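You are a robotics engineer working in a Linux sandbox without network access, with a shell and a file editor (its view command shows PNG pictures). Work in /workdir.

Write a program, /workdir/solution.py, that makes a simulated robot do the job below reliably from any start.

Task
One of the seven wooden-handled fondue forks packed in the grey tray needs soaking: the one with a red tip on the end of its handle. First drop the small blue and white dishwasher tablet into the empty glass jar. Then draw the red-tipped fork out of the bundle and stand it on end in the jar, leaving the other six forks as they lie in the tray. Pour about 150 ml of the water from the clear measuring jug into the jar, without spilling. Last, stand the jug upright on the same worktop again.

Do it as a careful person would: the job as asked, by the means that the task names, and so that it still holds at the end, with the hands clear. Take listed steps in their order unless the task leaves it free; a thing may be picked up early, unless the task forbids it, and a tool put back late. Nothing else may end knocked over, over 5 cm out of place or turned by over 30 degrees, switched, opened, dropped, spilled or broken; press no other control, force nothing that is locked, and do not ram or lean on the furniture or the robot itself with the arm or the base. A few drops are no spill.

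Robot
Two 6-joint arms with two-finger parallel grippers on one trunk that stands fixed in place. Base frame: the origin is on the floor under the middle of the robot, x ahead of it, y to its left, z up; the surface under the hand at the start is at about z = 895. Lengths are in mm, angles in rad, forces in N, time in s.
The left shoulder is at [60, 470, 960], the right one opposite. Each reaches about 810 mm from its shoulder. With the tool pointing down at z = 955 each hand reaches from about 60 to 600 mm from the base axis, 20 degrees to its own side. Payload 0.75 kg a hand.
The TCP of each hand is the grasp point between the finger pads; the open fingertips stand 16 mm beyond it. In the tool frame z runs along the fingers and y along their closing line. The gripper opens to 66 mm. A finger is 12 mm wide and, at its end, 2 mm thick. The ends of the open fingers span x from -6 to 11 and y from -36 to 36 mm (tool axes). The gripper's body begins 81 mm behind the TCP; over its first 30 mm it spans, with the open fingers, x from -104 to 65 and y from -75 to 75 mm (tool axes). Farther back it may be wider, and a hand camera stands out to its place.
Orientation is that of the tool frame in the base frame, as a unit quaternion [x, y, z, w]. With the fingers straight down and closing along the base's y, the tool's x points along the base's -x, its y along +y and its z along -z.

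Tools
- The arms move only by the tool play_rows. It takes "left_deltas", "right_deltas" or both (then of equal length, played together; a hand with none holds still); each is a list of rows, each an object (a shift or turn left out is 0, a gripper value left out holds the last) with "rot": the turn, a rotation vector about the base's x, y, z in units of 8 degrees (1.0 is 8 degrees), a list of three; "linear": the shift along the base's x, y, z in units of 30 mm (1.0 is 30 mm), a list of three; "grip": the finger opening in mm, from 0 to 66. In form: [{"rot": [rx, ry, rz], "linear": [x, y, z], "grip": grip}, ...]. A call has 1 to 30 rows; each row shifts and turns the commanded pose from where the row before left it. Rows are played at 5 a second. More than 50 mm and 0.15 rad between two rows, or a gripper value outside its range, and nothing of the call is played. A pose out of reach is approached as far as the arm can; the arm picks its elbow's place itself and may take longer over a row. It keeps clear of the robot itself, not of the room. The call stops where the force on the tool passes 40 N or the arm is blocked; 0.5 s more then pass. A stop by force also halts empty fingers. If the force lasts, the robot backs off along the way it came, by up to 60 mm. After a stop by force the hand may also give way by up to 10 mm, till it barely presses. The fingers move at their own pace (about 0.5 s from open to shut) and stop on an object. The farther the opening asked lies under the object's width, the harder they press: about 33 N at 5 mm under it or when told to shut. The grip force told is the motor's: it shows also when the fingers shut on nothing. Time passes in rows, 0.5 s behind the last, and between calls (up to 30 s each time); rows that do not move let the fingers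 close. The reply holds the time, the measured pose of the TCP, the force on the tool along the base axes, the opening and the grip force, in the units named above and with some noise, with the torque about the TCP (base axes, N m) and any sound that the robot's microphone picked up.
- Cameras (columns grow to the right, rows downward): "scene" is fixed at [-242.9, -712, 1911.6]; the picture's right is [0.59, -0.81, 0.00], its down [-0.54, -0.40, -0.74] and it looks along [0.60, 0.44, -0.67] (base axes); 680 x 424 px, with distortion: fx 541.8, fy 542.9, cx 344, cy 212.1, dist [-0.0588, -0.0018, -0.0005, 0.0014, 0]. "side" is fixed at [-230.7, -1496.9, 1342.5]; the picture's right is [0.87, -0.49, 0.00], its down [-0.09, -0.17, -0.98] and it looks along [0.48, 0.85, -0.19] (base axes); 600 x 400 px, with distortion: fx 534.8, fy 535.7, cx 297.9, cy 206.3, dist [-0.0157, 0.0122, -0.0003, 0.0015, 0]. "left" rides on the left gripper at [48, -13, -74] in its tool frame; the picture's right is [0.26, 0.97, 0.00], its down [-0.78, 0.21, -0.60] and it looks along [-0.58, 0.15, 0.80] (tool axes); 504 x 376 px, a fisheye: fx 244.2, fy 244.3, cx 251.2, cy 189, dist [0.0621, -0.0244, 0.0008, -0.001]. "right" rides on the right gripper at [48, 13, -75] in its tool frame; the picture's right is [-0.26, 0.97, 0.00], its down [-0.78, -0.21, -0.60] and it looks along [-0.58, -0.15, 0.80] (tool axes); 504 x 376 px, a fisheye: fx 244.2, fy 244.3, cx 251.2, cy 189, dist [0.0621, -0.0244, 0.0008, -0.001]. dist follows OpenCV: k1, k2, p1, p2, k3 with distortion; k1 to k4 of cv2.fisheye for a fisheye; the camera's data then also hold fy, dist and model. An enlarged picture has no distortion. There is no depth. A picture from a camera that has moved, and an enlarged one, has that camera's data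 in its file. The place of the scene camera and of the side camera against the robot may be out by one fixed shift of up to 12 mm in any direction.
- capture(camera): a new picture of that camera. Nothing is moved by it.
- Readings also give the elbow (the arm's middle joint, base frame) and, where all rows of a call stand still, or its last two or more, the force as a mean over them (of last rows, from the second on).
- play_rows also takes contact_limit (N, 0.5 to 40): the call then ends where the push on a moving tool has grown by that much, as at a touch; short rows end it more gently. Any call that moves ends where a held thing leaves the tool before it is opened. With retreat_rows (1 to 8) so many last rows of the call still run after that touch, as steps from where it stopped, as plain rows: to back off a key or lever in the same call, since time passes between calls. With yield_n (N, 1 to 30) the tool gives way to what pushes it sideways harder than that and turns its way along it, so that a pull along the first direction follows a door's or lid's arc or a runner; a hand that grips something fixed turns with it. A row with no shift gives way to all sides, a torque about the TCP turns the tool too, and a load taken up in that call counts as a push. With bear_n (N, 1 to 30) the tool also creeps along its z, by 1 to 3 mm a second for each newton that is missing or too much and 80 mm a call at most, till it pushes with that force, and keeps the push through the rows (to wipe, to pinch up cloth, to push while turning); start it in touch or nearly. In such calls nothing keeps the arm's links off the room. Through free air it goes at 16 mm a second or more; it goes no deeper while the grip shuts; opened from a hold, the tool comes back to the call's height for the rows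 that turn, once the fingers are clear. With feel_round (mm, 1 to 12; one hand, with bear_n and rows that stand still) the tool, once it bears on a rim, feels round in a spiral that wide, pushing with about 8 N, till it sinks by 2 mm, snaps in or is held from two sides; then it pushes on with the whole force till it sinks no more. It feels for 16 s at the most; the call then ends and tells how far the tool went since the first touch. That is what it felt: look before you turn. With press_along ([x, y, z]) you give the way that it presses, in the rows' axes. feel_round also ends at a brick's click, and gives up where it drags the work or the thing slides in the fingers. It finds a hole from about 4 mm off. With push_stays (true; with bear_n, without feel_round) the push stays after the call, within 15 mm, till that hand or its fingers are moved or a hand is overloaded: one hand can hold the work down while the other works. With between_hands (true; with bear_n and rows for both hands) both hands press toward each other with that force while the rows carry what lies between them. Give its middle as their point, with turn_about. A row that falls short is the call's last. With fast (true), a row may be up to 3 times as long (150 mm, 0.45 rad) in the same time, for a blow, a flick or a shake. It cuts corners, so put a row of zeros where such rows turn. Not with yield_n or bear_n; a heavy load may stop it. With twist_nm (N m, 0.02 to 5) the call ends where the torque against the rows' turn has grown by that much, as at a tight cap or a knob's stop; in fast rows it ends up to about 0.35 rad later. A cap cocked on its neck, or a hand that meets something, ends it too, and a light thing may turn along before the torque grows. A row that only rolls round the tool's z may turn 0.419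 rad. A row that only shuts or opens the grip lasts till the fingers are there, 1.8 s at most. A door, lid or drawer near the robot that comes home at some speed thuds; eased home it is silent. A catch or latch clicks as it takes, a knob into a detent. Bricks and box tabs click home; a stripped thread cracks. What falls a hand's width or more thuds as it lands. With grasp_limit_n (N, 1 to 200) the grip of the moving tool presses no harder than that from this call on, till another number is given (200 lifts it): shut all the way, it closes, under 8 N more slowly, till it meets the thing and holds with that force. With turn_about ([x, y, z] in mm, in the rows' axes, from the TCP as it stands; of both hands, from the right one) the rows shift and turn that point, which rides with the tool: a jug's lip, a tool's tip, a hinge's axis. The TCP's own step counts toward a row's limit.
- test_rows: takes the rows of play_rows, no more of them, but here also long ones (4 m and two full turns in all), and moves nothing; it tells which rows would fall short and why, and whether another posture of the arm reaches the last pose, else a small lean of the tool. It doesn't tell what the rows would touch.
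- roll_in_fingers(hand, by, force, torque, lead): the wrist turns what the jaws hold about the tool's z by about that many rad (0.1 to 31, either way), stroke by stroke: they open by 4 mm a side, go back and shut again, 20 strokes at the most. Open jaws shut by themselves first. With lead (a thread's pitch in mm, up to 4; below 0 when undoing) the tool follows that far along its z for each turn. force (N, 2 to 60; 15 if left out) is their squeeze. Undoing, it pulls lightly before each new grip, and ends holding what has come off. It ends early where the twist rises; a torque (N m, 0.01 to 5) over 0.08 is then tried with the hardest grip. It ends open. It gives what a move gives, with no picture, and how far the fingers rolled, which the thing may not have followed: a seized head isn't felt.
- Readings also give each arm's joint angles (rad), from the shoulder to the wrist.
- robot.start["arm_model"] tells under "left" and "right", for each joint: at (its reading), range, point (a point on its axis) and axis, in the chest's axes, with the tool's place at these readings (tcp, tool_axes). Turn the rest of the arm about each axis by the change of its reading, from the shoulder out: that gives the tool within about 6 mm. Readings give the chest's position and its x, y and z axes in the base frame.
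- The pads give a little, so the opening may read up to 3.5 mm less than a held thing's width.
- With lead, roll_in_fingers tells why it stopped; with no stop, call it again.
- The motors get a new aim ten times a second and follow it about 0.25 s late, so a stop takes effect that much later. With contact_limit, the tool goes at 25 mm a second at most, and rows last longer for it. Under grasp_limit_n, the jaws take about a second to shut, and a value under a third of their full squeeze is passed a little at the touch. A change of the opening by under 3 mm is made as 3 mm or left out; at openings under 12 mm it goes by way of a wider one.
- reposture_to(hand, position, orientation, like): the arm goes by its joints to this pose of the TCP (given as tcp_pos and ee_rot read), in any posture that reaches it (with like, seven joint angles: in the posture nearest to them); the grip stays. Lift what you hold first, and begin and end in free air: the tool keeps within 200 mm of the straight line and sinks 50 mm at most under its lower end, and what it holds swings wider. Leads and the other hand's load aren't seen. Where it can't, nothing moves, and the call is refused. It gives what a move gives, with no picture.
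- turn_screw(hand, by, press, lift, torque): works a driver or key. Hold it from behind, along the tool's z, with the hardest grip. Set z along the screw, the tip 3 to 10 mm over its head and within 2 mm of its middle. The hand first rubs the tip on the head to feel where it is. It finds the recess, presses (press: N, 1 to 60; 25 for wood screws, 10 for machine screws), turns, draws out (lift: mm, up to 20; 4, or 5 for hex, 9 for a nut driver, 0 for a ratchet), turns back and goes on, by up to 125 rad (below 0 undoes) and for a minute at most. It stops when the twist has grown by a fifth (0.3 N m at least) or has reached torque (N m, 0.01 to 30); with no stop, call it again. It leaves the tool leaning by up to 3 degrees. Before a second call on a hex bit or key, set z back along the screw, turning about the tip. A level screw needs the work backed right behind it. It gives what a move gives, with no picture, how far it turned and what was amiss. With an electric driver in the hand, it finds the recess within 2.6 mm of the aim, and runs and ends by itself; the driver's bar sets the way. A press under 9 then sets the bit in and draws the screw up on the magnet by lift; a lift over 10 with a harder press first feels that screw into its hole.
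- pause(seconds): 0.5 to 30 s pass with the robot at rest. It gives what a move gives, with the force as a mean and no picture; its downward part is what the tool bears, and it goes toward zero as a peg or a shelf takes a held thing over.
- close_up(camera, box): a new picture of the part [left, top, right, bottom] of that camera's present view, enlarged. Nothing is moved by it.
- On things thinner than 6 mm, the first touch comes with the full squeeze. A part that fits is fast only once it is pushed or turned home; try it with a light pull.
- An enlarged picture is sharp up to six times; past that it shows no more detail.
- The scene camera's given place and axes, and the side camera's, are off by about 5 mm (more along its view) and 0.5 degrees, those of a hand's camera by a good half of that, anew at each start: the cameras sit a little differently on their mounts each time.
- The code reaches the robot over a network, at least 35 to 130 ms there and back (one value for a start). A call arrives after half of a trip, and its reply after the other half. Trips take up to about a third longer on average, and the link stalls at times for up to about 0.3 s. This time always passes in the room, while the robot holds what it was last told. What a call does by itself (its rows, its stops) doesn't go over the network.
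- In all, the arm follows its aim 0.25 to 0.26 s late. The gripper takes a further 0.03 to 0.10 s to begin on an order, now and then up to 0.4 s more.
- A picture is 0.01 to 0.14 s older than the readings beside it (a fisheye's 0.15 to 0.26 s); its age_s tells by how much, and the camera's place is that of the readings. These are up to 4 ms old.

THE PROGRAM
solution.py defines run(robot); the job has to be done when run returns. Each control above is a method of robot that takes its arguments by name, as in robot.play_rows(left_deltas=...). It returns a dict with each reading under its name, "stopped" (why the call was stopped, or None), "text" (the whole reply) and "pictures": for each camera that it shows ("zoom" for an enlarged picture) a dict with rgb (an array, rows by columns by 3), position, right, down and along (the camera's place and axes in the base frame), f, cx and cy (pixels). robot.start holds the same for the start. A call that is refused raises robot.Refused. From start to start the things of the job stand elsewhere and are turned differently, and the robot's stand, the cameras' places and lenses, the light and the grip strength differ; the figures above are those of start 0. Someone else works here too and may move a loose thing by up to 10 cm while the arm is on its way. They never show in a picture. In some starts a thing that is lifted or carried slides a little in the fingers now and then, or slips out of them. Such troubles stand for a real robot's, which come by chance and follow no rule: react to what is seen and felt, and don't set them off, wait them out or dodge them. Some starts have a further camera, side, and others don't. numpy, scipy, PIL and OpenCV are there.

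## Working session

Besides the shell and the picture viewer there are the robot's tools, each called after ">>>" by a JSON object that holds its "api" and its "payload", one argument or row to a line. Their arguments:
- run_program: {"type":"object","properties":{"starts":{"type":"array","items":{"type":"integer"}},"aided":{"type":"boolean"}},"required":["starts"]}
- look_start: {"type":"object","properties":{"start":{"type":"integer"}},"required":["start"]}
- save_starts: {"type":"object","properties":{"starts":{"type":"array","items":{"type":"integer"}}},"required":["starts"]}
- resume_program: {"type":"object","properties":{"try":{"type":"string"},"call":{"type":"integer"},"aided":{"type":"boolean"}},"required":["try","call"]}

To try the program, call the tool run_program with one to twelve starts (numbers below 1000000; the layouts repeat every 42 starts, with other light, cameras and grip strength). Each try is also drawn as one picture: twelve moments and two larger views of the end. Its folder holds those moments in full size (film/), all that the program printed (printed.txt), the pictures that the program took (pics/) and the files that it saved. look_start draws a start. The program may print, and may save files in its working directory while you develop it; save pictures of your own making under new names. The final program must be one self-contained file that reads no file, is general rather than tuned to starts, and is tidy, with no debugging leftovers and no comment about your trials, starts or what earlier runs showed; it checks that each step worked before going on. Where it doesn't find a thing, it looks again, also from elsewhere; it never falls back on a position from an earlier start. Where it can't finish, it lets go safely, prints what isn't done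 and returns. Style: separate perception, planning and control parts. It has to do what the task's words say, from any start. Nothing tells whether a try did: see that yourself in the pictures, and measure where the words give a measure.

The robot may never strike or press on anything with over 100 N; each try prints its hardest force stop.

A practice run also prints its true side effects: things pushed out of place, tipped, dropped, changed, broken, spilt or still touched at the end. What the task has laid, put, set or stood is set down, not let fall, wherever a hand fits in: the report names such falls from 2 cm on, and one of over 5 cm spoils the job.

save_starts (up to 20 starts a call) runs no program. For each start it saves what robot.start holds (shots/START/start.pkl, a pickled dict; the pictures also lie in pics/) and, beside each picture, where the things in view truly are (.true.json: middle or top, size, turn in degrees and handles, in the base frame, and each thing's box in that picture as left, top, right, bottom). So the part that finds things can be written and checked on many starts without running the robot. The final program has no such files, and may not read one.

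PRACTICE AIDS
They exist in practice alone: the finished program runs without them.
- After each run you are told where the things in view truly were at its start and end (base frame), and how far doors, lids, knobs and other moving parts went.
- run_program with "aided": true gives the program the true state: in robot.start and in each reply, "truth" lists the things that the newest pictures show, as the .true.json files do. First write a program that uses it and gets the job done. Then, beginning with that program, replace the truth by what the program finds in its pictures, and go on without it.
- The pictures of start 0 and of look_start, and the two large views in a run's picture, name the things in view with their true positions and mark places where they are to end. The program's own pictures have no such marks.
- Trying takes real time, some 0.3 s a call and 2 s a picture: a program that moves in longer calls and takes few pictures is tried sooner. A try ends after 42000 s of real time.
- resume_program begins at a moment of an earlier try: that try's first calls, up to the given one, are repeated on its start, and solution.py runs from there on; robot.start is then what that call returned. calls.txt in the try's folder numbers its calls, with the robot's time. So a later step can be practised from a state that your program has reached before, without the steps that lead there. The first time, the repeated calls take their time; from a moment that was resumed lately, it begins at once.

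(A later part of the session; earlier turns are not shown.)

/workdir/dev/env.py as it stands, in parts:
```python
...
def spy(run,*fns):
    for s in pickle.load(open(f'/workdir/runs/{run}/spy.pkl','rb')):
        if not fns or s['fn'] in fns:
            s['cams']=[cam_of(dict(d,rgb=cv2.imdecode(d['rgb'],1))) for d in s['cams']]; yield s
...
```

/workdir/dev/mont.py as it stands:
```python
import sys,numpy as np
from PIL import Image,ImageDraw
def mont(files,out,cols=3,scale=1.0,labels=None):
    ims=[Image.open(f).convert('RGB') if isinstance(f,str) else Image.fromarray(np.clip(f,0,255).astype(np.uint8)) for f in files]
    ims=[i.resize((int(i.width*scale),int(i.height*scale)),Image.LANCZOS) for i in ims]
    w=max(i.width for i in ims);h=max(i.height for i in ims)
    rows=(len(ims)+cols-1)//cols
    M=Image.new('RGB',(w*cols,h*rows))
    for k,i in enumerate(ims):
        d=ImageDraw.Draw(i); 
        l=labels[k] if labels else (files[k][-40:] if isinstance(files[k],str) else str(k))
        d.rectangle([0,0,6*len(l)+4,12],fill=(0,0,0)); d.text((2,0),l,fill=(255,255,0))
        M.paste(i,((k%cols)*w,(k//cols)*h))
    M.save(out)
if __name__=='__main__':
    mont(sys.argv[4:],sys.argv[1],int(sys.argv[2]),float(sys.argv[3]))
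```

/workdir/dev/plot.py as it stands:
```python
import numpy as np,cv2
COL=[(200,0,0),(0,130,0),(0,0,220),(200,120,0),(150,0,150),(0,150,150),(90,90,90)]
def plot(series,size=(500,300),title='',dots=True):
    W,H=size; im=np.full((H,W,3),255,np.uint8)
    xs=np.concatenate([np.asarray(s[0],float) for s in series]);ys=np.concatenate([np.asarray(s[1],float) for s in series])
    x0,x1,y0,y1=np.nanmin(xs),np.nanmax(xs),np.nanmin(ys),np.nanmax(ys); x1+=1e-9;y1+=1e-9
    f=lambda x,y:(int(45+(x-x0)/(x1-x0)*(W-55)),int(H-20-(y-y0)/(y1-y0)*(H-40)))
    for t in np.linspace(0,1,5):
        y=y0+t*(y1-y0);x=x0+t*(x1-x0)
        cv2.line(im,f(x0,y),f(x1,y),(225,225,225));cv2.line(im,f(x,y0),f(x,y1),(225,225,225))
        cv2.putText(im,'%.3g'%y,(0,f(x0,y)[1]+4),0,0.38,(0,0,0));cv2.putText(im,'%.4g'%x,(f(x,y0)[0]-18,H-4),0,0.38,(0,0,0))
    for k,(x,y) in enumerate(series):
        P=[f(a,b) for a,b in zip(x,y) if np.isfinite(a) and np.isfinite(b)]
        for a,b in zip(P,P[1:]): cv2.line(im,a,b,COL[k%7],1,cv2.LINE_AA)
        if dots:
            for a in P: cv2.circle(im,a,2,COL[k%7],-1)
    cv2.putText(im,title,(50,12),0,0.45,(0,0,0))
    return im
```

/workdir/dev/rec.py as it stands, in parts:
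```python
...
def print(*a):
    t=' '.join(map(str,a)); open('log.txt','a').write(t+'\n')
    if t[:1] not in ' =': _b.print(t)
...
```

>>> {"api": "run_program", "payload": {
  "starts": [1052,1054,1056,1059,1068,1063]
}}

```text
start 1052: the program ran to its end; ended at 660 s after 379 calls; force stops 0; side effects: none; picture: runs/035_start1052/film.png
truly, at the start (base frame, mm): dishwasher tablet middle [264.0, -87.0, 902.0], turned 115.0 degrees; empty jar middle [298.0, 22.0, 957.0], turned -61.0 degrees; fondue fork middle [320.0, -283.0, 916.0], turned -90.0 degrees; empty jar top [298.0, 22.0, 901.0], turned -61.0 degrees; measuring jug middle [600.0, -226.0, 965.0], turned -174.0 degrees; right worktop top [430.0, -350.0, 895.0], turned -90.0 degrees; fondue fork middle [299.0, -283.0, 916.0], turned -90.0 degrees; fondue fork middle [341.0, -283.0, 916.0], turned -90.0 degrees; fondue fork middle [278.0, -283.0, 916.0], turned -90.0 degrees; fondue fork middle [257.0, -283.0, 916.0], turned -90.0 degrees; fondue fork middle [362.0, -283.0, 916.0], turned -90.0 degrees; fondue fork middle [383.0, -283.0, 916.0], turned -90.0 degrees; fork tray middle [320.0, -286.0, 910.0], turned 0.0 degrees; tap spout middle [605.0, 590.0, 1033.0], turned to 0.0 degrees (shut -25.0, open 55.0); kitchen tap lever middle [714.0, 551.0, 1085.0], turned to -0.0 degrees (shut 0.0, open 32.0); smoked jug middle [586.0, 582.0, 1472.0], turned -90.0 degrees
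truly, at the end (base frame, mm): dishwasher tablet middle [295.0, 15.0, 908.0], turned 44.0 degrees; empty jar middle [298.0, 22.0, 957.0], turned -61.0 degrees; fondue fork middle [287.0, 45.0, 1008.0], turned -63.0 degrees; empty jar top [298.0, 22.0, 901.0], turned -61.0 degrees; measuring jug middle [568.0, -248.0, 965.0], turned 67.0 degrees; right worktop top [430.0, -350.0, 895.0], turned -90.0 degrees; fondue fork middle [298.0, -283.0, 916.0], turned -90.0 degrees; fondue fork middle [342.0, -283.0, 916.0], turned -90.0 degrees; thermometer button middle [316.0, -682.0, 917.0], slid to -0.0 (shut 0.0, open 5.0); probe thermometer middle [352.0, -781.0, 904.0], turned -160.0 degrees; cooker front left knob middle [230.0, -970.0, 857.0], turned to 180.0 degrees (shut 180.0, open 0.0)
truly, parts that move: tap spout turns from -25 (shut) to 55 (open) degrees: 0 at the start, 0 to 0 on the way, 0 at the end; kitchen tap lever turns from 0 (shut) to 32 (open) degrees: -0 at the start, -0 to -0 on the way, -0 at the end; thermometer button slides from 0 (shut) to 5 (open) mm: -0 at the start, -0 to -0 on the way, -0 at the end; cooker front left knob turns from 180 (shut) to 0 (open) degrees: 180 at the start, 180 to 180 on the way, 180 at the end; kettle lid turns from 0 (shut) to 82 (open) degrees: -0 at the start, -0 to -0 on the way, -0 at the end; kettle switch turns from 0 (shut) to 14 (open) degrees: 0 at the start, 0 to 0 on the way, 0 at the end; top cutlery drawer slides from 0 (shut) to 410 (open) mm: 0 at the start, 0 to 0 on the way, 0 at the end; soap pump slides from 0 (shut) to 12 (open) mm: -0 at the start, -0 to -0 on the way, -0 at the end
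Done: the tablet and the fork are in the jar, with about 138 ml of water.

start 1054: the program ran to its end; ended at 776 s after 432 calls; force stops 0; side effects: none; picture: runs/035_start1054/film.png
truly, at the start (base frame, mm): dishwasher tablet middle [314.0, 191.0, 902.0], turned -151.0 degrees; empty jar middle [476.0, 150.0, 957.0], turned -113.0 degrees; fondue fork middle [320.0, 3.0, 916.0], turned -90.0 degrees; empty jar top [476.0, 150.0, 901.0], turned -113.0 degrees; measuring jug middle [501.0, 5.0, 965.0], turned 160.0 degrees; right worktop top [430.0, -300.0, 895.0], turned -90.0 degrees; fondue fork middle [299.0, 3.0, 916.0], turned -90.0 degrees; fondue fork middle [341.0, 3.0, 916.0], turned -90.0 degrees; thermometer button middle [316.0, -632.0, 917.0], slid to -0.0 (shut 0.0, open 5.0); probe thermometer middle [352.0, -731.0, 904.0], turned -160.0 degrees; kettle switch middle [553.0, -488.0, 933.0], turned to 0.0 degrees (shut 0.0, open 14.0); kettle lid middle [651.0, -435.0, 1110.0], turned to -0.0 degrees (shut 0.0, open 82.0); tap spout middle [605.0, 640.0, 1033.0], turned to 0.0 degrees (shut -25.0, open 55.0); kettle middle [650.0, -463.0, 1009.0], turned -90.0 degrees; top utensil drawer middle [445.0, -555.0, 796.0], slid to 0.0 (shut 0.0, open 410.0); kettle base middle [650.0, -432.0, 906.0], turned -90.0 degrees
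truly, at the end (base frame, mm): dishwasher tablet middle [492.0, 163.0, 919.0], turned 140.0 degrees; empty jar middle [475.0, 151.0, 957.0], turned -113.0 degrees; fondue fork middle [483.0, 128.0, 1011.0], turned 105.0 degrees; empty jar top [475.0, 151.0, 901.0], turned -113.0 degrees; measuring jug middle [467.0, 28.0, 965.0], turned -60.0 degrees; right worktop top [430.0, -300.0, 895.0], turned -90.0 degrees; fondue fork middle [297.0, 4.0, 916.0], turned -90.0 degrees; fondue fork middle [341.0, 4.0, 916.0], turned -90.0 degrees; thermometer button middle [316.0, -632.0, 917.0], slid to -0.0 (shut 0.0, open 5.0); probe thermometer middle [352.0, -731.0, 904.0], turned -160.0 degrees; cooker front left knob middle [230.0, -920.0, 857.0], turned to 180.0 degrees (shut 180.0, open 0.0)
truly, parts that move: thermometer button slides from 0 (shut) to 5 (open) mm: -0 at the start, -0 to -0 on the way, -0 at the end; kettle switch turns from 0 (shut) to 14 (open) degrees: 0 at the start, 0 to 0 on the way, 0 at the end; kettle lid turns from 0 (shut) to 82 (open) degrees: -0 at the start, -0 to -0 on the way, -0 at the end; tap spout turns from -25 (shut) to 55 (open) degrees: 0 at the start, 0 to 0 on the way, 0 at the end; top utensil drawer slides from 0 (shut) to 410 (open) mm: 0 at the start, 0 to 0 on the way, 0 at the end; cooker front left knob turns from 180 (shut) to 0 (open) degrees: 180 at the start, 180 to 180 on the way, 180 at the end; kitchen tap lever turns from 0 (shut) to 32 (open) degrees: -0 at the start, -0 to -0 on the way, -0 at the end; top cutlery drawer slides from 0 (shut) to 410 (open) mm: 0 at the start, 0 to 0 on the way, 0 at the end
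While dropping the tablet into the jar: the tablet has been moved.
Done: the tablet and the fork are in the jar, with about 178 ml of water.

start 1056: the program ran to its end; ended at 537 s after 314 calls; force stops 0; side effects: none; picture: runs/035_start1056/film.png
truly, at the start (base frame, mm): dishwasher tablet middle [346.0, 57.0, 902.0], turned 30.0 degrees; empty jar middle [451.0, 23.0, 957.0], turned -37.0 degrees; fondue fork middle [320.0, -258.0, 916.0], turned -90.0 degrees; empty jar top [451.0, 23.0, 901.0], turned -37.0 degrees; measuring jug middle [527.0, -181.0, 965.0], turned -88.0 degrees; right worktop top [430.0, -350.0, 895.0], turned -90.0 degrees; fondue fork middle [299.0, -258.0, 916.0], turned -90.0 degrees; fondue fork middle [341.0, -258.0, 916.0], turned -90.0 degrees; thermometer button middle [316.0, -682.0, 917.0], slid to -0.0 (shut 0.0, open 5.0); fork tray middle [320.0, -261.0, 910.0], turned 0.0 degrees; kettle switch middle [553.0, -538.0, 933.0], turned to 0.0 degrees (shut 0.0, open 14.0); tap spout middle [605.0, 590.0, 1033.0], turned to 0.0 degrees (shut -25.0, open 55.0); fondue fork middle [278.0, -258.0, 916.0], turned -90.0 degrees; fondue fork middle [257.0, -258.0, 916.0], turned -90.0 degrees; kettle lid middle [651.0, -485.0, 1110.0], turned to -0.0 degrees (shut 0.0, open 82.0); probe thermometer middle [352.0, -781.0, 904.0], turned -160.0 degrees
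truly, at the end (base frame, mm): dishwasher tablet middle [454.0, -1.0, 919.0], turned 37.0 degrees; empty jar middle [451.0, 24.0, 957.0], turned -38.0 degrees; fondue fork middle [471.0, 9.0, 1008.0], turned 142.0 degrees; empty jar top [451.0, 24.0, 901.0], turned -38.0 degrees; measuring jug middle [523.0, -183.0, 965.0], turned -78.0 degrees; right worktop top [430.0, -350.0, 895.0], turned -90.0 degrees; fondue fork middle [299.0, -258.0, 916.0], turned -90.0 degrees; fondue fork middle [341.0, -258.0, 916.0], turned -90.0 degrees; thermometer button middle [316.0, -682.0, 917.0], slid to -0.0 (shut 0.0, open 5.0); probe thermometer middle [352.0, -781.0, 904.0], turned -160.0 degrees; cooker front left knob middle [230.0, -970.0, 857.0], turned to 180.0 degrees (shut 180.0, open 0.0)
truly, parts that move: thermometer button slides from 0 (shut) to 5 (open) mm: -0 at the start, -0 to -0 on the way, -0 at the end; kettle switch turns from 0 (shut) to 14 (open) degrees: 0 at the start, 0 to 0 on the way, 0 at the end; tap spout turns from -25 (shut) to 55 (open) degrees: 0 at the start, 0 to 0 on the way, 0 at the end; kettle lid turns from 0 (shut) to 82 (open) degrees: -0 at the start, -0 to -0 on the way, -0 at the end; cooker front left knob turns from 180 (shut) to 0 (open) degrees: 180 at the start, 180 to 180 on the way, 180 at the end; kitchen tap lever turns from 0 (shut) to 32 (open) degrees: -0 at the start, -0 to -0 on the way, -0 at the end; top cutlery drawer slides from 0 (shut) to 410 (open) mm: 0 at the start, 0 to 0 on the way, 0 at the end; compost bucket handle turns from 0 (shut) to 170 (open) degrees: -0 at the start, -0 to -0 on the way, -0 at the end
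Done: the tablet and the fork are in the jar, with about 151 ml of water.

start 1059: the program ran to its end; ended at 795 s after 414 calls; force stops 0; side effects: none; picture: runs/035_start1059/film.png
truly, at the start (base frame, mm): dishwasher tablet middle [282.0, 208.0, 902.0], turned -57.0 degrees; empty jar middle [390.0, 238.0, 957.0], turned -90.0 degrees; fondue fork middle [320.0, 31.0, 916.0], turned -90.0 degrees; empty jar top [390.0, 238.0, 901.0], turned -90.0 degrees; measuring jug middle [510.0, -36.0, 965.0], turned -22.0 degrees; right worktop top [430.0, -300.0, 895.0], turned -90.0 degrees; fondue fork middle [299.0, 31.0, 916.0], turned -90.0 degrees; fondue fork middle [341.0, 31.0, 916.0], turned -90.0 degrees; thermometer button middle [316.0, -632.0, 917.0], slid to -0.0 (shut 0.0, open 5.0); probe thermometer middle [352.0, -731.0, 904.0], turned -160.0 degrees; kettle switch middle [553.0, -488.0, 933.0], turned to 0.0 degrees (shut 0.0, open 14.0); fondue fork middle [278.0, 31.0, 916.0], turned -90.0 degrees; fondue fork middle [257.0, 31.0, 916.0], turned -90.0 degrees; fondue fork middle [362.0, 31.0, 916.0], turned -90.0 degrees; kettle lid middle [651.0, -435.0, 1110.0], turned to -0.0 degrees (shut 0.0, open 82.0); fondue fork middle [383.0, 31.0, 916.0], turned -90.0 degrees
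truly, at the end (base frame, mm): dishwasher tablet middle [386.0, 239.0, 908.0], turned -7.0 degrees; empty jar middle [388.0, 237.0, 957.0], turned -90.0 degrees; fondue fork middle [409.0, 250.0, 1008.0], turned -149.0 degrees; empty jar top [388.0, 237.0, 901.0], turned -90.0 degrees; measuring jug middle [484.0, -37.0, 965.0], turned -26.0 degrees; right worktop top [430.0, -300.0, 895.0], turned -90.0 degrees; fondue fork middle [298.0, 31.0, 916.0], turned -90.0 degrees; fondue fork middle [341.0, 31.0, 916.0], turned -90.0 degrees; thermometer button middle [316.0, -632.0, 917.0], slid to -0.0 (shut 0.0, open 5.0); probe thermometer middle [352.0, -731.0, 904.0], turned -160.0 degrees; cooker front left knob middle [230.0, -920.0, 857.0], turned to 180.0 degrees (shut 180.0, open 0.0)
truly, parts that move: thermometer button slides from 0 (shut) to 5 (open) mm: -0 at the start, -0 to -0 on the way, -0 at the end; kettle switch turns from 0 (shut) to 14 (open) degrees: 0 at the start, 0 to 0 on the way, 0 at the end; kettle lid turns from 0 (shut) to 82 (open) degrees: -0 at the start, -0 to -0 on the way, -0 at the end; cooker front left knob turns from 180 (shut) to 0 (open) degrees: 180 at the start, 180 to 180 on the way, 180 at the end; top utensil drawer slides from 0 (shut) to 410 (open) mm: 0 at the start, 0 to 0 on the way, 0 at the end; top cutlery drawer slides from 0 (shut) to 410 (open) mm: 0 at the start, 0 to 0 on the way, 0 at the end; compost bucket handle turns from 0 (shut) to 170 (open) degrees: -0 at the start, -0 to -0 on the way, -0 at the end; tap spout turns from -25 (shut) to 55 (open) degrees: 0 at the start, 0 to 0 on the way, 0 at the end
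While dropping the tablet into the jar: the tablet has been moved.
Done: the tablet and the fork are in the jar, with about 164 ml of water.

start 1068: the program ran to its end; ended at 1053 s after 622 calls; force stops 0; side effects: measuring jug is still touched; picture: runs/035_start1068/film.png
truly, at the start (base frame, mm): dishwasher tablet middle [294.0, 137.0, 902.0], turned -94.0 degrees; empty jar middle [509.0, 155.0, 957.0], turned 59.0 degrees; fondue fork middle [406.0, -127.0, 916.0], turned -90.0 degrees; empty jar top [509.0, 155.0, 901.0], turned 59.0 degrees; measuring jug middle [639.0, -154.0, 965.0], turned -4.0 degrees; right worktop top [480.0, -300.0, 895.0], turned -90.0 degrees; fondue fork middle [385.0, -127.0, 916.0], turned -90.0 degrees; fondue fork middle [427.0, -127.0, 916.0], turned -90.0 degrees; thermometer button middle [366.0, -632.0, 917.0], slid to -0.0 (shut 0.0, open 5.0); probe thermometer middle [402.0, -731.0, 904.0], turned -160.0 degrees; kettle switch middle [603.0, -488.0, 933.0], turned to 0.0 degrees (shut 0.0, open 14.0); kettle lid middle [701.0, -435.0, 1110.0], turned to -0.0 degrees (shut 0.0, open 82.0); tap spout middle [655.0, 640.0, 1033.0], turned to 0.0 degrees (shut -25.0, open 55.0); top utensil drawer middle [495.0, -555.0, 796.0], slid to 0.0 (shut 0.0, open 410.0); kettle middle [700.0, -463.0, 1009.0], turned -90.0 degrees; fork tray middle [406.0, -130.0, 910.0], turned 0.0 degrees
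truly, at the end (base frame, mm): dishwasher tablet middle [526.0, 151.0, 919.0], turned 168.0 degrees; empty jar middle [509.0, 155.0, 957.0], turned 59.0 degrees; fondue fork middle [534.0, 155.0, 1008.0], turned -180.0 degrees; empty jar top [509.0, 155.0, 901.0], turned 59.0 degrees; measuring jug middle [360.0, 156.0, 1050.0], turned -1.0 degrees; right worktop top [480.0, -300.0, 895.0], turned -90.0 degrees; fondue fork middle [381.0, -126.0, 916.0], turned -89.0 degrees; fondue fork middle [428.0, -126.0, 916.0], turned -90.0 degrees; fondue fork middle [342.0, -126.0, 916.0], turned -90.0 degrees; fondue fork middle [363.0, -126.0, 916.0], turned -90.0 degrees; fondue fork middle [447.0, -126.0, 916.0], turned -90.0 degrees; fondue fork middle [468.0, -125.0, 916.0], turned -90.0 degrees; thermometer button middle [366.0, -632.0, 917.0], slid to -0.0 (shut 0.0, open 5.0); fork tray middle [405.0, -129.0, 910.0], turned 0.0 degrees; probe thermometer middle [402.0, -731.0, 904.0], turned -160.0 degrees; top cutlery drawer middle [495.0, 25.0, 796.0], slid to 0.0 (shut 0.0, open 410.0)
truly, parts that move: thermometer button slides from 0 (shut) to 5 (open) mm: -0 at the start, -0 to -0 on the way, -0 at the end; kettle switch turns from 0 (shut) to 14 (open) degrees: 0 at the start, 0 to 0 on the way, 0 at the end; kettle lid turns from 0 (shut) to 82 (open) degrees: -0 at the start, -0 to -0 on the way, -0 at the end; tap spout turns from -25 (shut) to 55 (open) degrees: 0 at the start, 0 to 0 on the way, 0 at the end; top utensil drawer slides from 0 (shut) to 410 (open) mm: 0 at the start, 0 to 0 on the way, 0 at the end; cooker front left knob turns from 180 (shut) to 0 (open) degrees: 180 at the start, 180 to 180 on the way, 180 at the end; top cutlery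 drawer slides from 0 (shut) to 410 (open) mm: 0 at the start, 0 to 0 on the way, 0 at the end; compost bucket handle turns from 0 (shut) to 170 (open) degrees: -0 at the start, -0 to -0 on the way, -0 at the end
While standing the fork in the jar: the red tip is not to be seen in the fingers.
While standing the fork in the jar: the fingers do not get between the forks.
While standing the fork in the jar: the red tip is not to be seen in the fingers.
While pouring the water: there is no room for the jug.
Given up: there is no room for the jug. Not done: the last check.
The hands could not be cleared either: there is no room for the jug.

start 1063: the program ran to its end; ended at 663 s after 393 calls; force stops 1, the hardest at 40 N; side effects: none; picture: runs/035_start1063/film.png
truly, at the start (base frame, mm): dishwasher tablet middle [307.0, 82.0, 902.0], turned -28.0 degrees; empty jar middle [486.0, 76.0, 957.0], turned 126.0 degrees; fondue fork middle [320.0, -84.0, 916.0], turned -90.0 degrees; empty jar top [486.0, 76.0, 901.0], turned 126.0 degrees; measuring jug middle [543.0, -155.0, 965.0], turned -20.0 degrees; right worktop top [430.0, -300.0, 895.0], turned -90.0 degrees; fondue fork middle [299.0, -84.0, 916.0], turned -90.0 degrees; fondue fork middle [341.0, -84.0, 916.0], turned -90.0 degrees; thermometer button middle [316.0, -632.0, 917.0], slid to -0.0 (shut 0.0, open 5.0); probe thermometer middle [352.0, -731.0, 904.0], turned -160.0 degrees; kettle switch middle [553.0, -488.0, 933.0], turned to 0.0 degrees (shut 0.0, open 14.0); kettle lid middle [651.0, -435.0, 1110.0], turned to -0.0 degrees (shut 0.0, open 82.0); tap spout middle [605.0, 640.0, 1033.0], turned to 0.0 degrees (shut -25.0, open 55.0); kettle middle [650.0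, -463.0, 1009.0], turned -90.0 degrees; top utensil drawer middle [445.0, -555.0, 796.0], slid to 0.0 (shut 0.0, open 410.0); kettle base middle [650.0, -432.0, 906.0], turned -90.0 degrees
truly, at the end (base frame, mm): dishwasher tablet middle [490.0, 63.0, 908.0], turned -132.0 degrees; empty jar middle [486.0, 76.0, 957.0], turned 126.0 degrees; fondue fork middle [496.0, 54.0, 1011.0], turned 107.0 degrees; empty jar top [486.0, 76.0, 901.0], turned 126.0 degrees; measuring jug middle [458.0, -135.0, 965.0], turned -3.0 degrees; right worktop top [430.0, -300.0, 895.0], turned -90.0 degrees; fondue fork middle [294.0, -83.0, 916.0], turned -89.0 degrees; fondue fork middle [341.0, -83.0, 916.0], turned -90.0 degrees; thermometer button middle [316.0, -632.0, 917.0], slid to -0.0 (shut 0.0, open 5.0); probe thermometer middle [352.0, -731.0, 904.0], turned -160.0 degrees; cooker front left knob middle [230.0, -920.0, 857.0], turned to 180.0 degrees (shut 180.0, open 0.0)
truly, parts that move: thermometer button slides from 0 (shut) to 5 (open) mm: -0 at the start, -0 to -0 on the way, -0 at the end; kettle switch turns from 0 (shut) to 14 (open) degrees: 0 at the start, 0 to 0 on the way, 0 at the end; kettle lid turns from 0 (shut) to 82 (open) degrees: -0 at the start, -0 to -0 on the way, -0 at the end; tap spout turns from -25 (shut) to 55 (open) degrees: 0 at the start, 0 to 0 on the way, 0 at the end; top utensil drawer slides from 0 (shut) to 410 (open) mm: 0 at the start, 0 to 0 on the way, 0 at the end; cooker front left knob turns from 180 (shut) to 0 (open) degrees: 180 at the start, 180 to 180 on the way, 180 at the end; kitchen tap lever turns from 0 (shut) to 32 (open) degrees: -0 at the start, -0 to -0 on the way, -0 at the end; top cutlery drawer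 slides from 0 (shut) to 410 (open) mm: 0 at the start, 0 to 0 on the way, 0 at the end
Going on slowly: the left arm was stopped in row 4 (left hand): the force on the tool passed its limit at 40 N (the readings are from after the stop); the commanded pose is now the measured one
Done: the tablet and the fork are in the jar, with about 147 ml of water.
```

```bash
cd /workdir; for s in 1052 1054 1056 1059 1063; do echo "#### $s"; awk '/== fill_jar/{f=1} f' runs/035_start$s/log.txt | grep -v "tablet\|wood\|votes\|refind\|others\|opening" | cut -c1-150; done
```

```text
#### 1052
== fill_jar [193]
   restage right [ -6.  46. 128.] [ 514. -199.] 140
      held 0.52 51 [-13 -11   4  -7   1 -20] tilt 2.9
   put down [ 514. -199.] 0.7
      levels [50.8, 50.8, 51.4, 50.1, 50.1, 50.7]
   found [None, None, [295.0, 22.0], [523.0, -198.0]] 133 in jar True True water 246
== fill_jar [263]
   pour right [-86.  -7.  76.] 150
      held 1.15 1 [-3  3 -3  2  2  2] tilt 6.7
      held 1.4 1 [-2 -1  0  0  1  0] tilt 0.7
      held 1.33 1 [ 1  2 -1  1  0  0] tilt 29.1
      held 1.34 1 [0 0 0 0 0 0] tilt 48.3
      held 1.3 1 [ 0  1 -1  0  0  0] tilt 56.7
   water 246 ready 57.0 end 78.5 [320]
   read tilt 78.0 lip [ 6.5 -0.8 20.9]
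      held 1.41 1 [ 1  0  2  0 -1  0] tilt 2.7
   put down [ 574. -229.] 0.9
      levels [25.4, 25.4, 24.3, 25.2, 21.8, 24.4]
   found [None, None, [295.0, 22.0], [575.0, -228.0]] 67 in jar True True water 107
#### 1054
== fill_jar [235]
   restage right [-88.  -8.  78.] [ 329. -198.] -120
      held 1.21 1 [ -7 -13  -2   0   3  -3] tilt 9.0
   put down [ 329. -198.] 2.5
      levels [49.0]
   found [None, [637.0, 19.0], [475.0, 150.0], [328.0, -198.0]] -120 in jar True True water 239
== fill_jar [310]
   pour left [-86.   8.  78.] 285
      held 1.05 1 [-5 -4 -2  0  0 -6] tilt 4.7
      held 1.19 1 [ 1  0 -1 -1  0  3] tilt 0.2
      held 1.07 1 [ 0 -3  3 -1  0  1] tilt 30.1
      held 1.06 1 [ 1 -1 -1  0 -1 -3] tilt 48.0
      held 1.03 1 [ 0 -2  0  0 -1  2] tilt 56.4
   water 239 ready 57.4 end 79.1 [369]
   read tilt 78.9 lip [-3.  10.4 20.6]
      held 1.17 1 [-1  7  2  1  2  0] tilt 2.8
   put down [479.  12.] 2.6
      levels [16.5, 16.2, 13.7, 15.8]
   found [None, [636.0, 19.0], [475.0, 150.0], [479.0, 7.0]] -60 in jar False True water 61
#### 1056
== fill_jar [192]
   pour right [-87.   8.  76.] 330
      held 0.86 51 [ 1 16  1  8  0  2] tilt 9.9
      held 1.2 1 [-5 -6 -3 -7  3  5] tilt 7.7
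      held 1.22 1 [-2 -2  0  0  1  1] tilt 30.5
      held 1.12 1 [-1  1 -1  0  0 -1] tilt 51.1
      held 1.12 1 [0 1 1 1 0 0] tilt 59.4
   water 207 ready 59.6 end 82.1 [251]
   read tilt 81.8 lip [-6.3  3.  19. ]
      held 1.35 1 [ 0 -1  0 -1  0  2] tilt 2.0
   put down [ 530. -206.] 0.7
      levels [15.5, 13.1, 14.8, 14.5, 16.6, 14.9]
   found [None, [602.0, -147.0], [452.0, 23.0], [529.0, -207.0]] -78 in jar False True water 55
#### 1059
== fill_jar [266]
   pour left [-86.  -7.  76.] 30
      held 0.75 51 [1 3 0 1 0 1] tilt 5.4
      held 1.33 1 [-4  7  0  3  3  1] tilt 3.9
      held 1.41 1 [-3 -1  0  1  1 -1] tilt 30.4
      held 1.34 1 [-1  0  0  1  0  0] tilt 50.2
      held 1.17 1 [ 1  7  2  3 -1  1] tilt 57.7
   water 218 ready 58.8 end 81.0 [325]
   read tilt 81.0 lip [-8.3 -5.1 17.5]
      held 1.27 1 [ 1  2 -3  4  1 -4] tilt 4.2
   put down [504. -48.] 2.1
      levels [15.5, 14.7, 14.4, 13.2, 14.4]
   found [None, None, [389.0, 236.0], [507.0, -50.0]] -25 in jar False False water 53
      levels [15.4, 14.8, 14.4, 13.2, 14.5, 15.6, 15.0, 15.8, 13.4]
   found [None, None, [389.0, 236.0], [507.0, -50.0]] -26 in jar False True water 54
#### 1063
== fill_jar [196]
   restage right [-87.   8.  76.] [ 507. -134.] 0
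      held 0.9 51 [-2  4 -2 -1  2  2] tilt 7.8
   put down [ 507. -134.] 0.6
      levels [47.1, 46.6, 45.9, 47.0, 45.6]
   found [None, [726.0, -173.0], [488.0, 76.0], [506.0, -133.0]] 2 in jar True True water 221
== fill_jar [267]
   pour left [-86.  -8.  78.] 0
      held 1.1 1 [-1  2 -2  1  1  1] tilt 7.2
Going on slowly: the left arm was stopped in row 4 (left hand): the force on the tool passed its limit at 40 N (the readings are from after the stop);
      held 1.27 1 [-6  3  5 -1  1  1] tilt 1.2
      held 1.33 1 [-1 -1  0  0  1  0] tilt 30.2
      held 1.22 1 [ 1 -2 -1 -1  0 -1] tilt 50.4
      held 1.18 1 [ 2 -1  1  0 -1  0] tilt 57.9
   water 221 ready 58.6 end 80.7 [329]
   read tilt 80.7 lip [-6.9 -0.7 19.1]
      held 1.29 1 [0 2 0 1 0 1] tilt 2.4
   put down [ 477. -134.] 9.2
      levels [18.4, 20.1, 17.9]
   found [None, [727.0, -174.0], [489.0, 76.0], [484.0, -137.0]] -3 in jar True True water 74
```

```bash
cd /workdir; awk '/== stand_fork/{f=1} f' runs/035_start1068/log.txt | grep -v "tablet\|wood\|votes\|refind\|others\|levels" | cut -c1-170
```

```text
== stand_fork [98]
   fork shut right 95 [0.3 1.1 0.4] 1.0
      opening [8.9, 8.9, 8.9]
While standing the fork in the jar: the red tip is not to be seen in the fingers.
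   at [132]
   put down [405.  -4.] 0.9
   found [None, [405.0, -4.0], [510.0, 153.0], [664.0, -159.0]] -4 in jar True False water 247
== stand_fork [181]
While standing the fork in the jar: the fingers do not get between the forks.
   at [201]
   found [None, [404.0, -3.0], [510.0, 153.0], [664.0, -159.0]] -4 in jar True False water 248
== stand_fork [240]
   fork shut right 95 [-0.1  0.5  0.9] 1.2
      opening [8.9, 8.9, 8.9]
While standing the fork in the jar: the red tip is not to be seen in the fingers.
   at [276]
   put down [403.  -3.] 0.3
   found [None, [405.0, -3.0], [510.0, 153.0], [664.0, -159.0]] -4 in jar True False water 247
== stand_fork [324]
   fork shut left 55 [ 0.3  2.7 -0.6] 0.8
      opening [8.9, 8.9, 8.9]
   held [[-0.7, -2.3, 3.9], [-2.4, 2.1, 3.8]]
   down [ 0.3 -0.1 -0.8] prongs [-11.   -5.7   8.3]
   found [None, None, [510.0, 153.0], [664.0, -159.0]] -4 in jar False True water 248
== fill_jar [410]
   restage right [-86.   7.  76.] [544.  21.] 0
      opening [8.2, 8.2, 8.2]
      held 1.17 1 [-4 -3 -1 -2  3 -1] tilt 7.6
   put down [544.  21.] 0.5
   found [None, None, [510.0, 153.0], [546.0, 20.0]] -1 in jar True True water 249
== fill_jar [480]
   restage right [-86.   7.  76.] [396.  80.] 0
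      opening [8.2, 8.2, 8.2]
      held 1.26 1 [-3 -4 -2 -2  2 -1] tilt 7.7
   put down [396.  80.] 0.9
   found [None, None, [510.0, 152.0], [393.0, 82.0]] -1 in jar False True water 248
== fill_jar [549]
   pour left [-87.  -8.  79.] 0
      opening [7.3, 6.9, 6.9]
      held 1.15 1 [ 0  4 -3  2  1  0] tilt 6.1
      held 1.32 1 [-6  8  4  1  1  1] tilt 1.3
      held 1.33 1 [ 3 -6 -1 -2 -1  0] tilt 28.6
      held 1.24 1 [ 1 -1  0  0  0  0] tilt 48.5
      held 1.25 1 [0 0 0 0 0 0] tilt 56.7
   water 248 ready 56.8 end 78.2 [606]
   read tilt 78.2 lip [-7.8  0.2 15.3]
      held 1.33 1 [-2  5  3  2  0 -1] tilt 1.8
While pouring the water: there is no room for the jug.
   at [619]
Given up: there is no room for the jug. Not done: the last check.
The hands could not be cleared either: there is no room for the jug.
```

```bash
cd /workdir; export OMP_NUM_THREADS=1; python3 - <<'E'
import json,glob
for s in (0,2,18):
  for f in glob.glob(f'shots/{s}/pics/*.true.json'):
    for t in json.load(open(f))['things']:
        if 'worktop' in t['name'] and 'scene' in f: print(s,t)
E
grep -h "standing votes" runs/035*/log.txt | awk '{print $3}' | sort -n | tail -22 | tr '\n' ' '
cat > dev/t_jar.py <<'E'
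exec(open('/workdir/dev/env.py').read())
import PIL.Image
ims=[]
for run in sys.argv[1:]:
    log=pickle.load(open(f'runs/{run}/rec.pkl','rb')); S=list(spy(run,'held_jug')); i=S[-1]['i']
    j=next(j for j in range(i,len(log)) if log[j][0]=='close_up' and log[j][1]['camera']!='scene')
    ims.append(cv2.resize(cv2.imdecode(log[j][2]['pictures']['zoom']['rgb'],1),(430,430)))
W=3; ims+=[np.zeros_like(ims[0])]*(-len(ims)%W)
PIL.Image.fromarray(np.vstack([np.hstack(ims[i:i+W]) for i in range(0,len(ims),W)])).save('out/m.png')
E
python3 dev/t_jar.py 035_start{1052,1054,1056,1059,1063,1068}
```

```text
0 {'name': 'right worktop', 'top': [480.0, -250.0, 895.0], 'size': [1000.0, 360.0], 'yaw': -90.0}
2 {'name': 'right worktop', 'top': [430.0, -350.0, 895.0], 'size': [1000.0, 360.0], 'yaw': -90.0}
18 {'name': 'right worktop', 'top': [480.0, -300.0, 895.0], 'size': [1000.0, 360.0], 'yaw': -90.0}
0.99 1.0 1.0 1.0 1.0 1.98 2.92 2.93 2.96 3.9 3.96 4.97 4.98 5.96 5.96 5.96 6.95 6.96 7.95 7.96 8.95 8.96 
```

View /workdir/out/m.png

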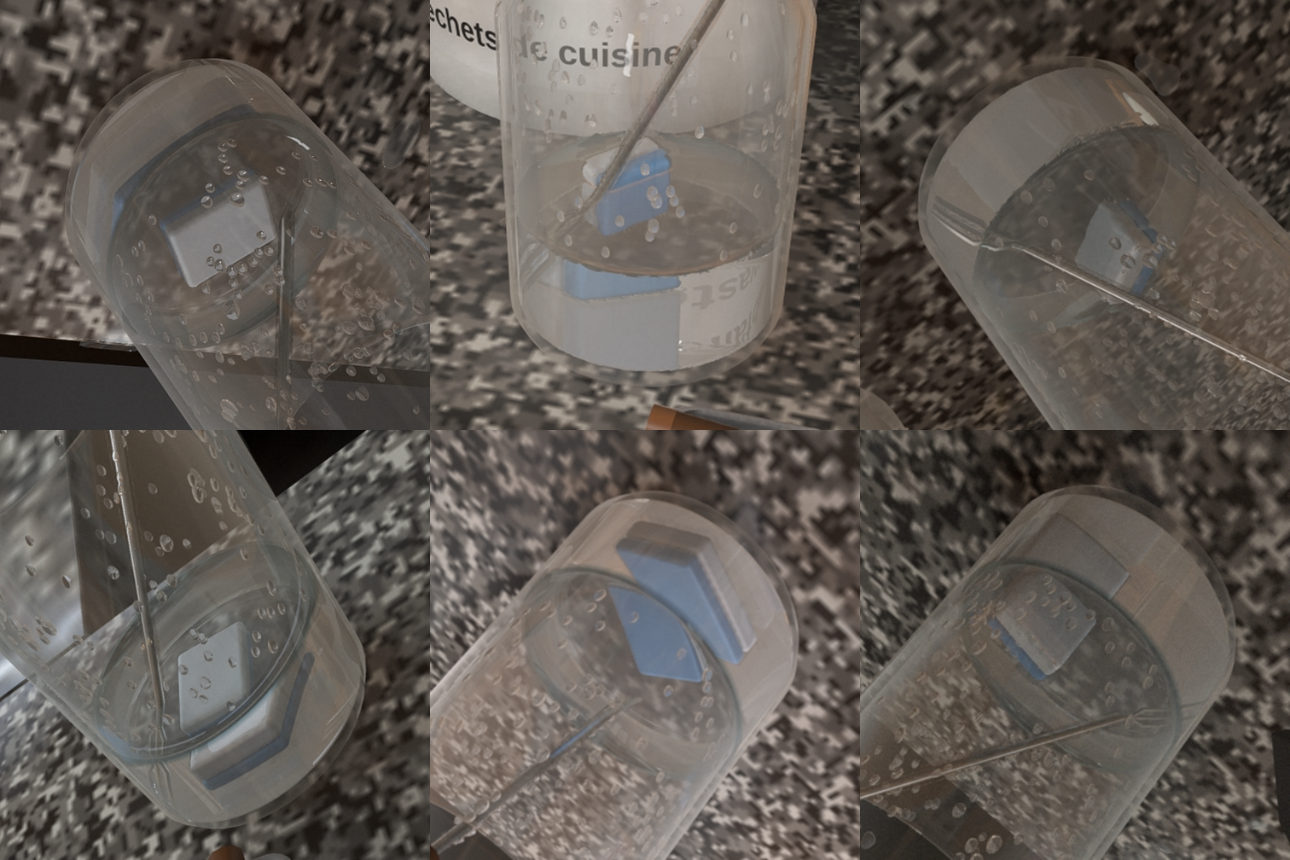

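```bash
cd /workdir && wc -l parts/* && ls runs | tail -5
```

```text
   256 parts/a_geometry.py
    83 parts/b_outline.py
   210 parts/c_worktop.py
   400 parts/d_things.py
    48 parts/e_water.py
   186 parts/f_space.py
   344 parts/g_plans.py
    56 parts/h_posts.py
   174 parts/m_arm.py
   123 parts/n_eyes.py
   443 parts/p_job.py
  2323 total
035_start1054
035_start1056
035_start1059
035_start1063
035_start1068
```

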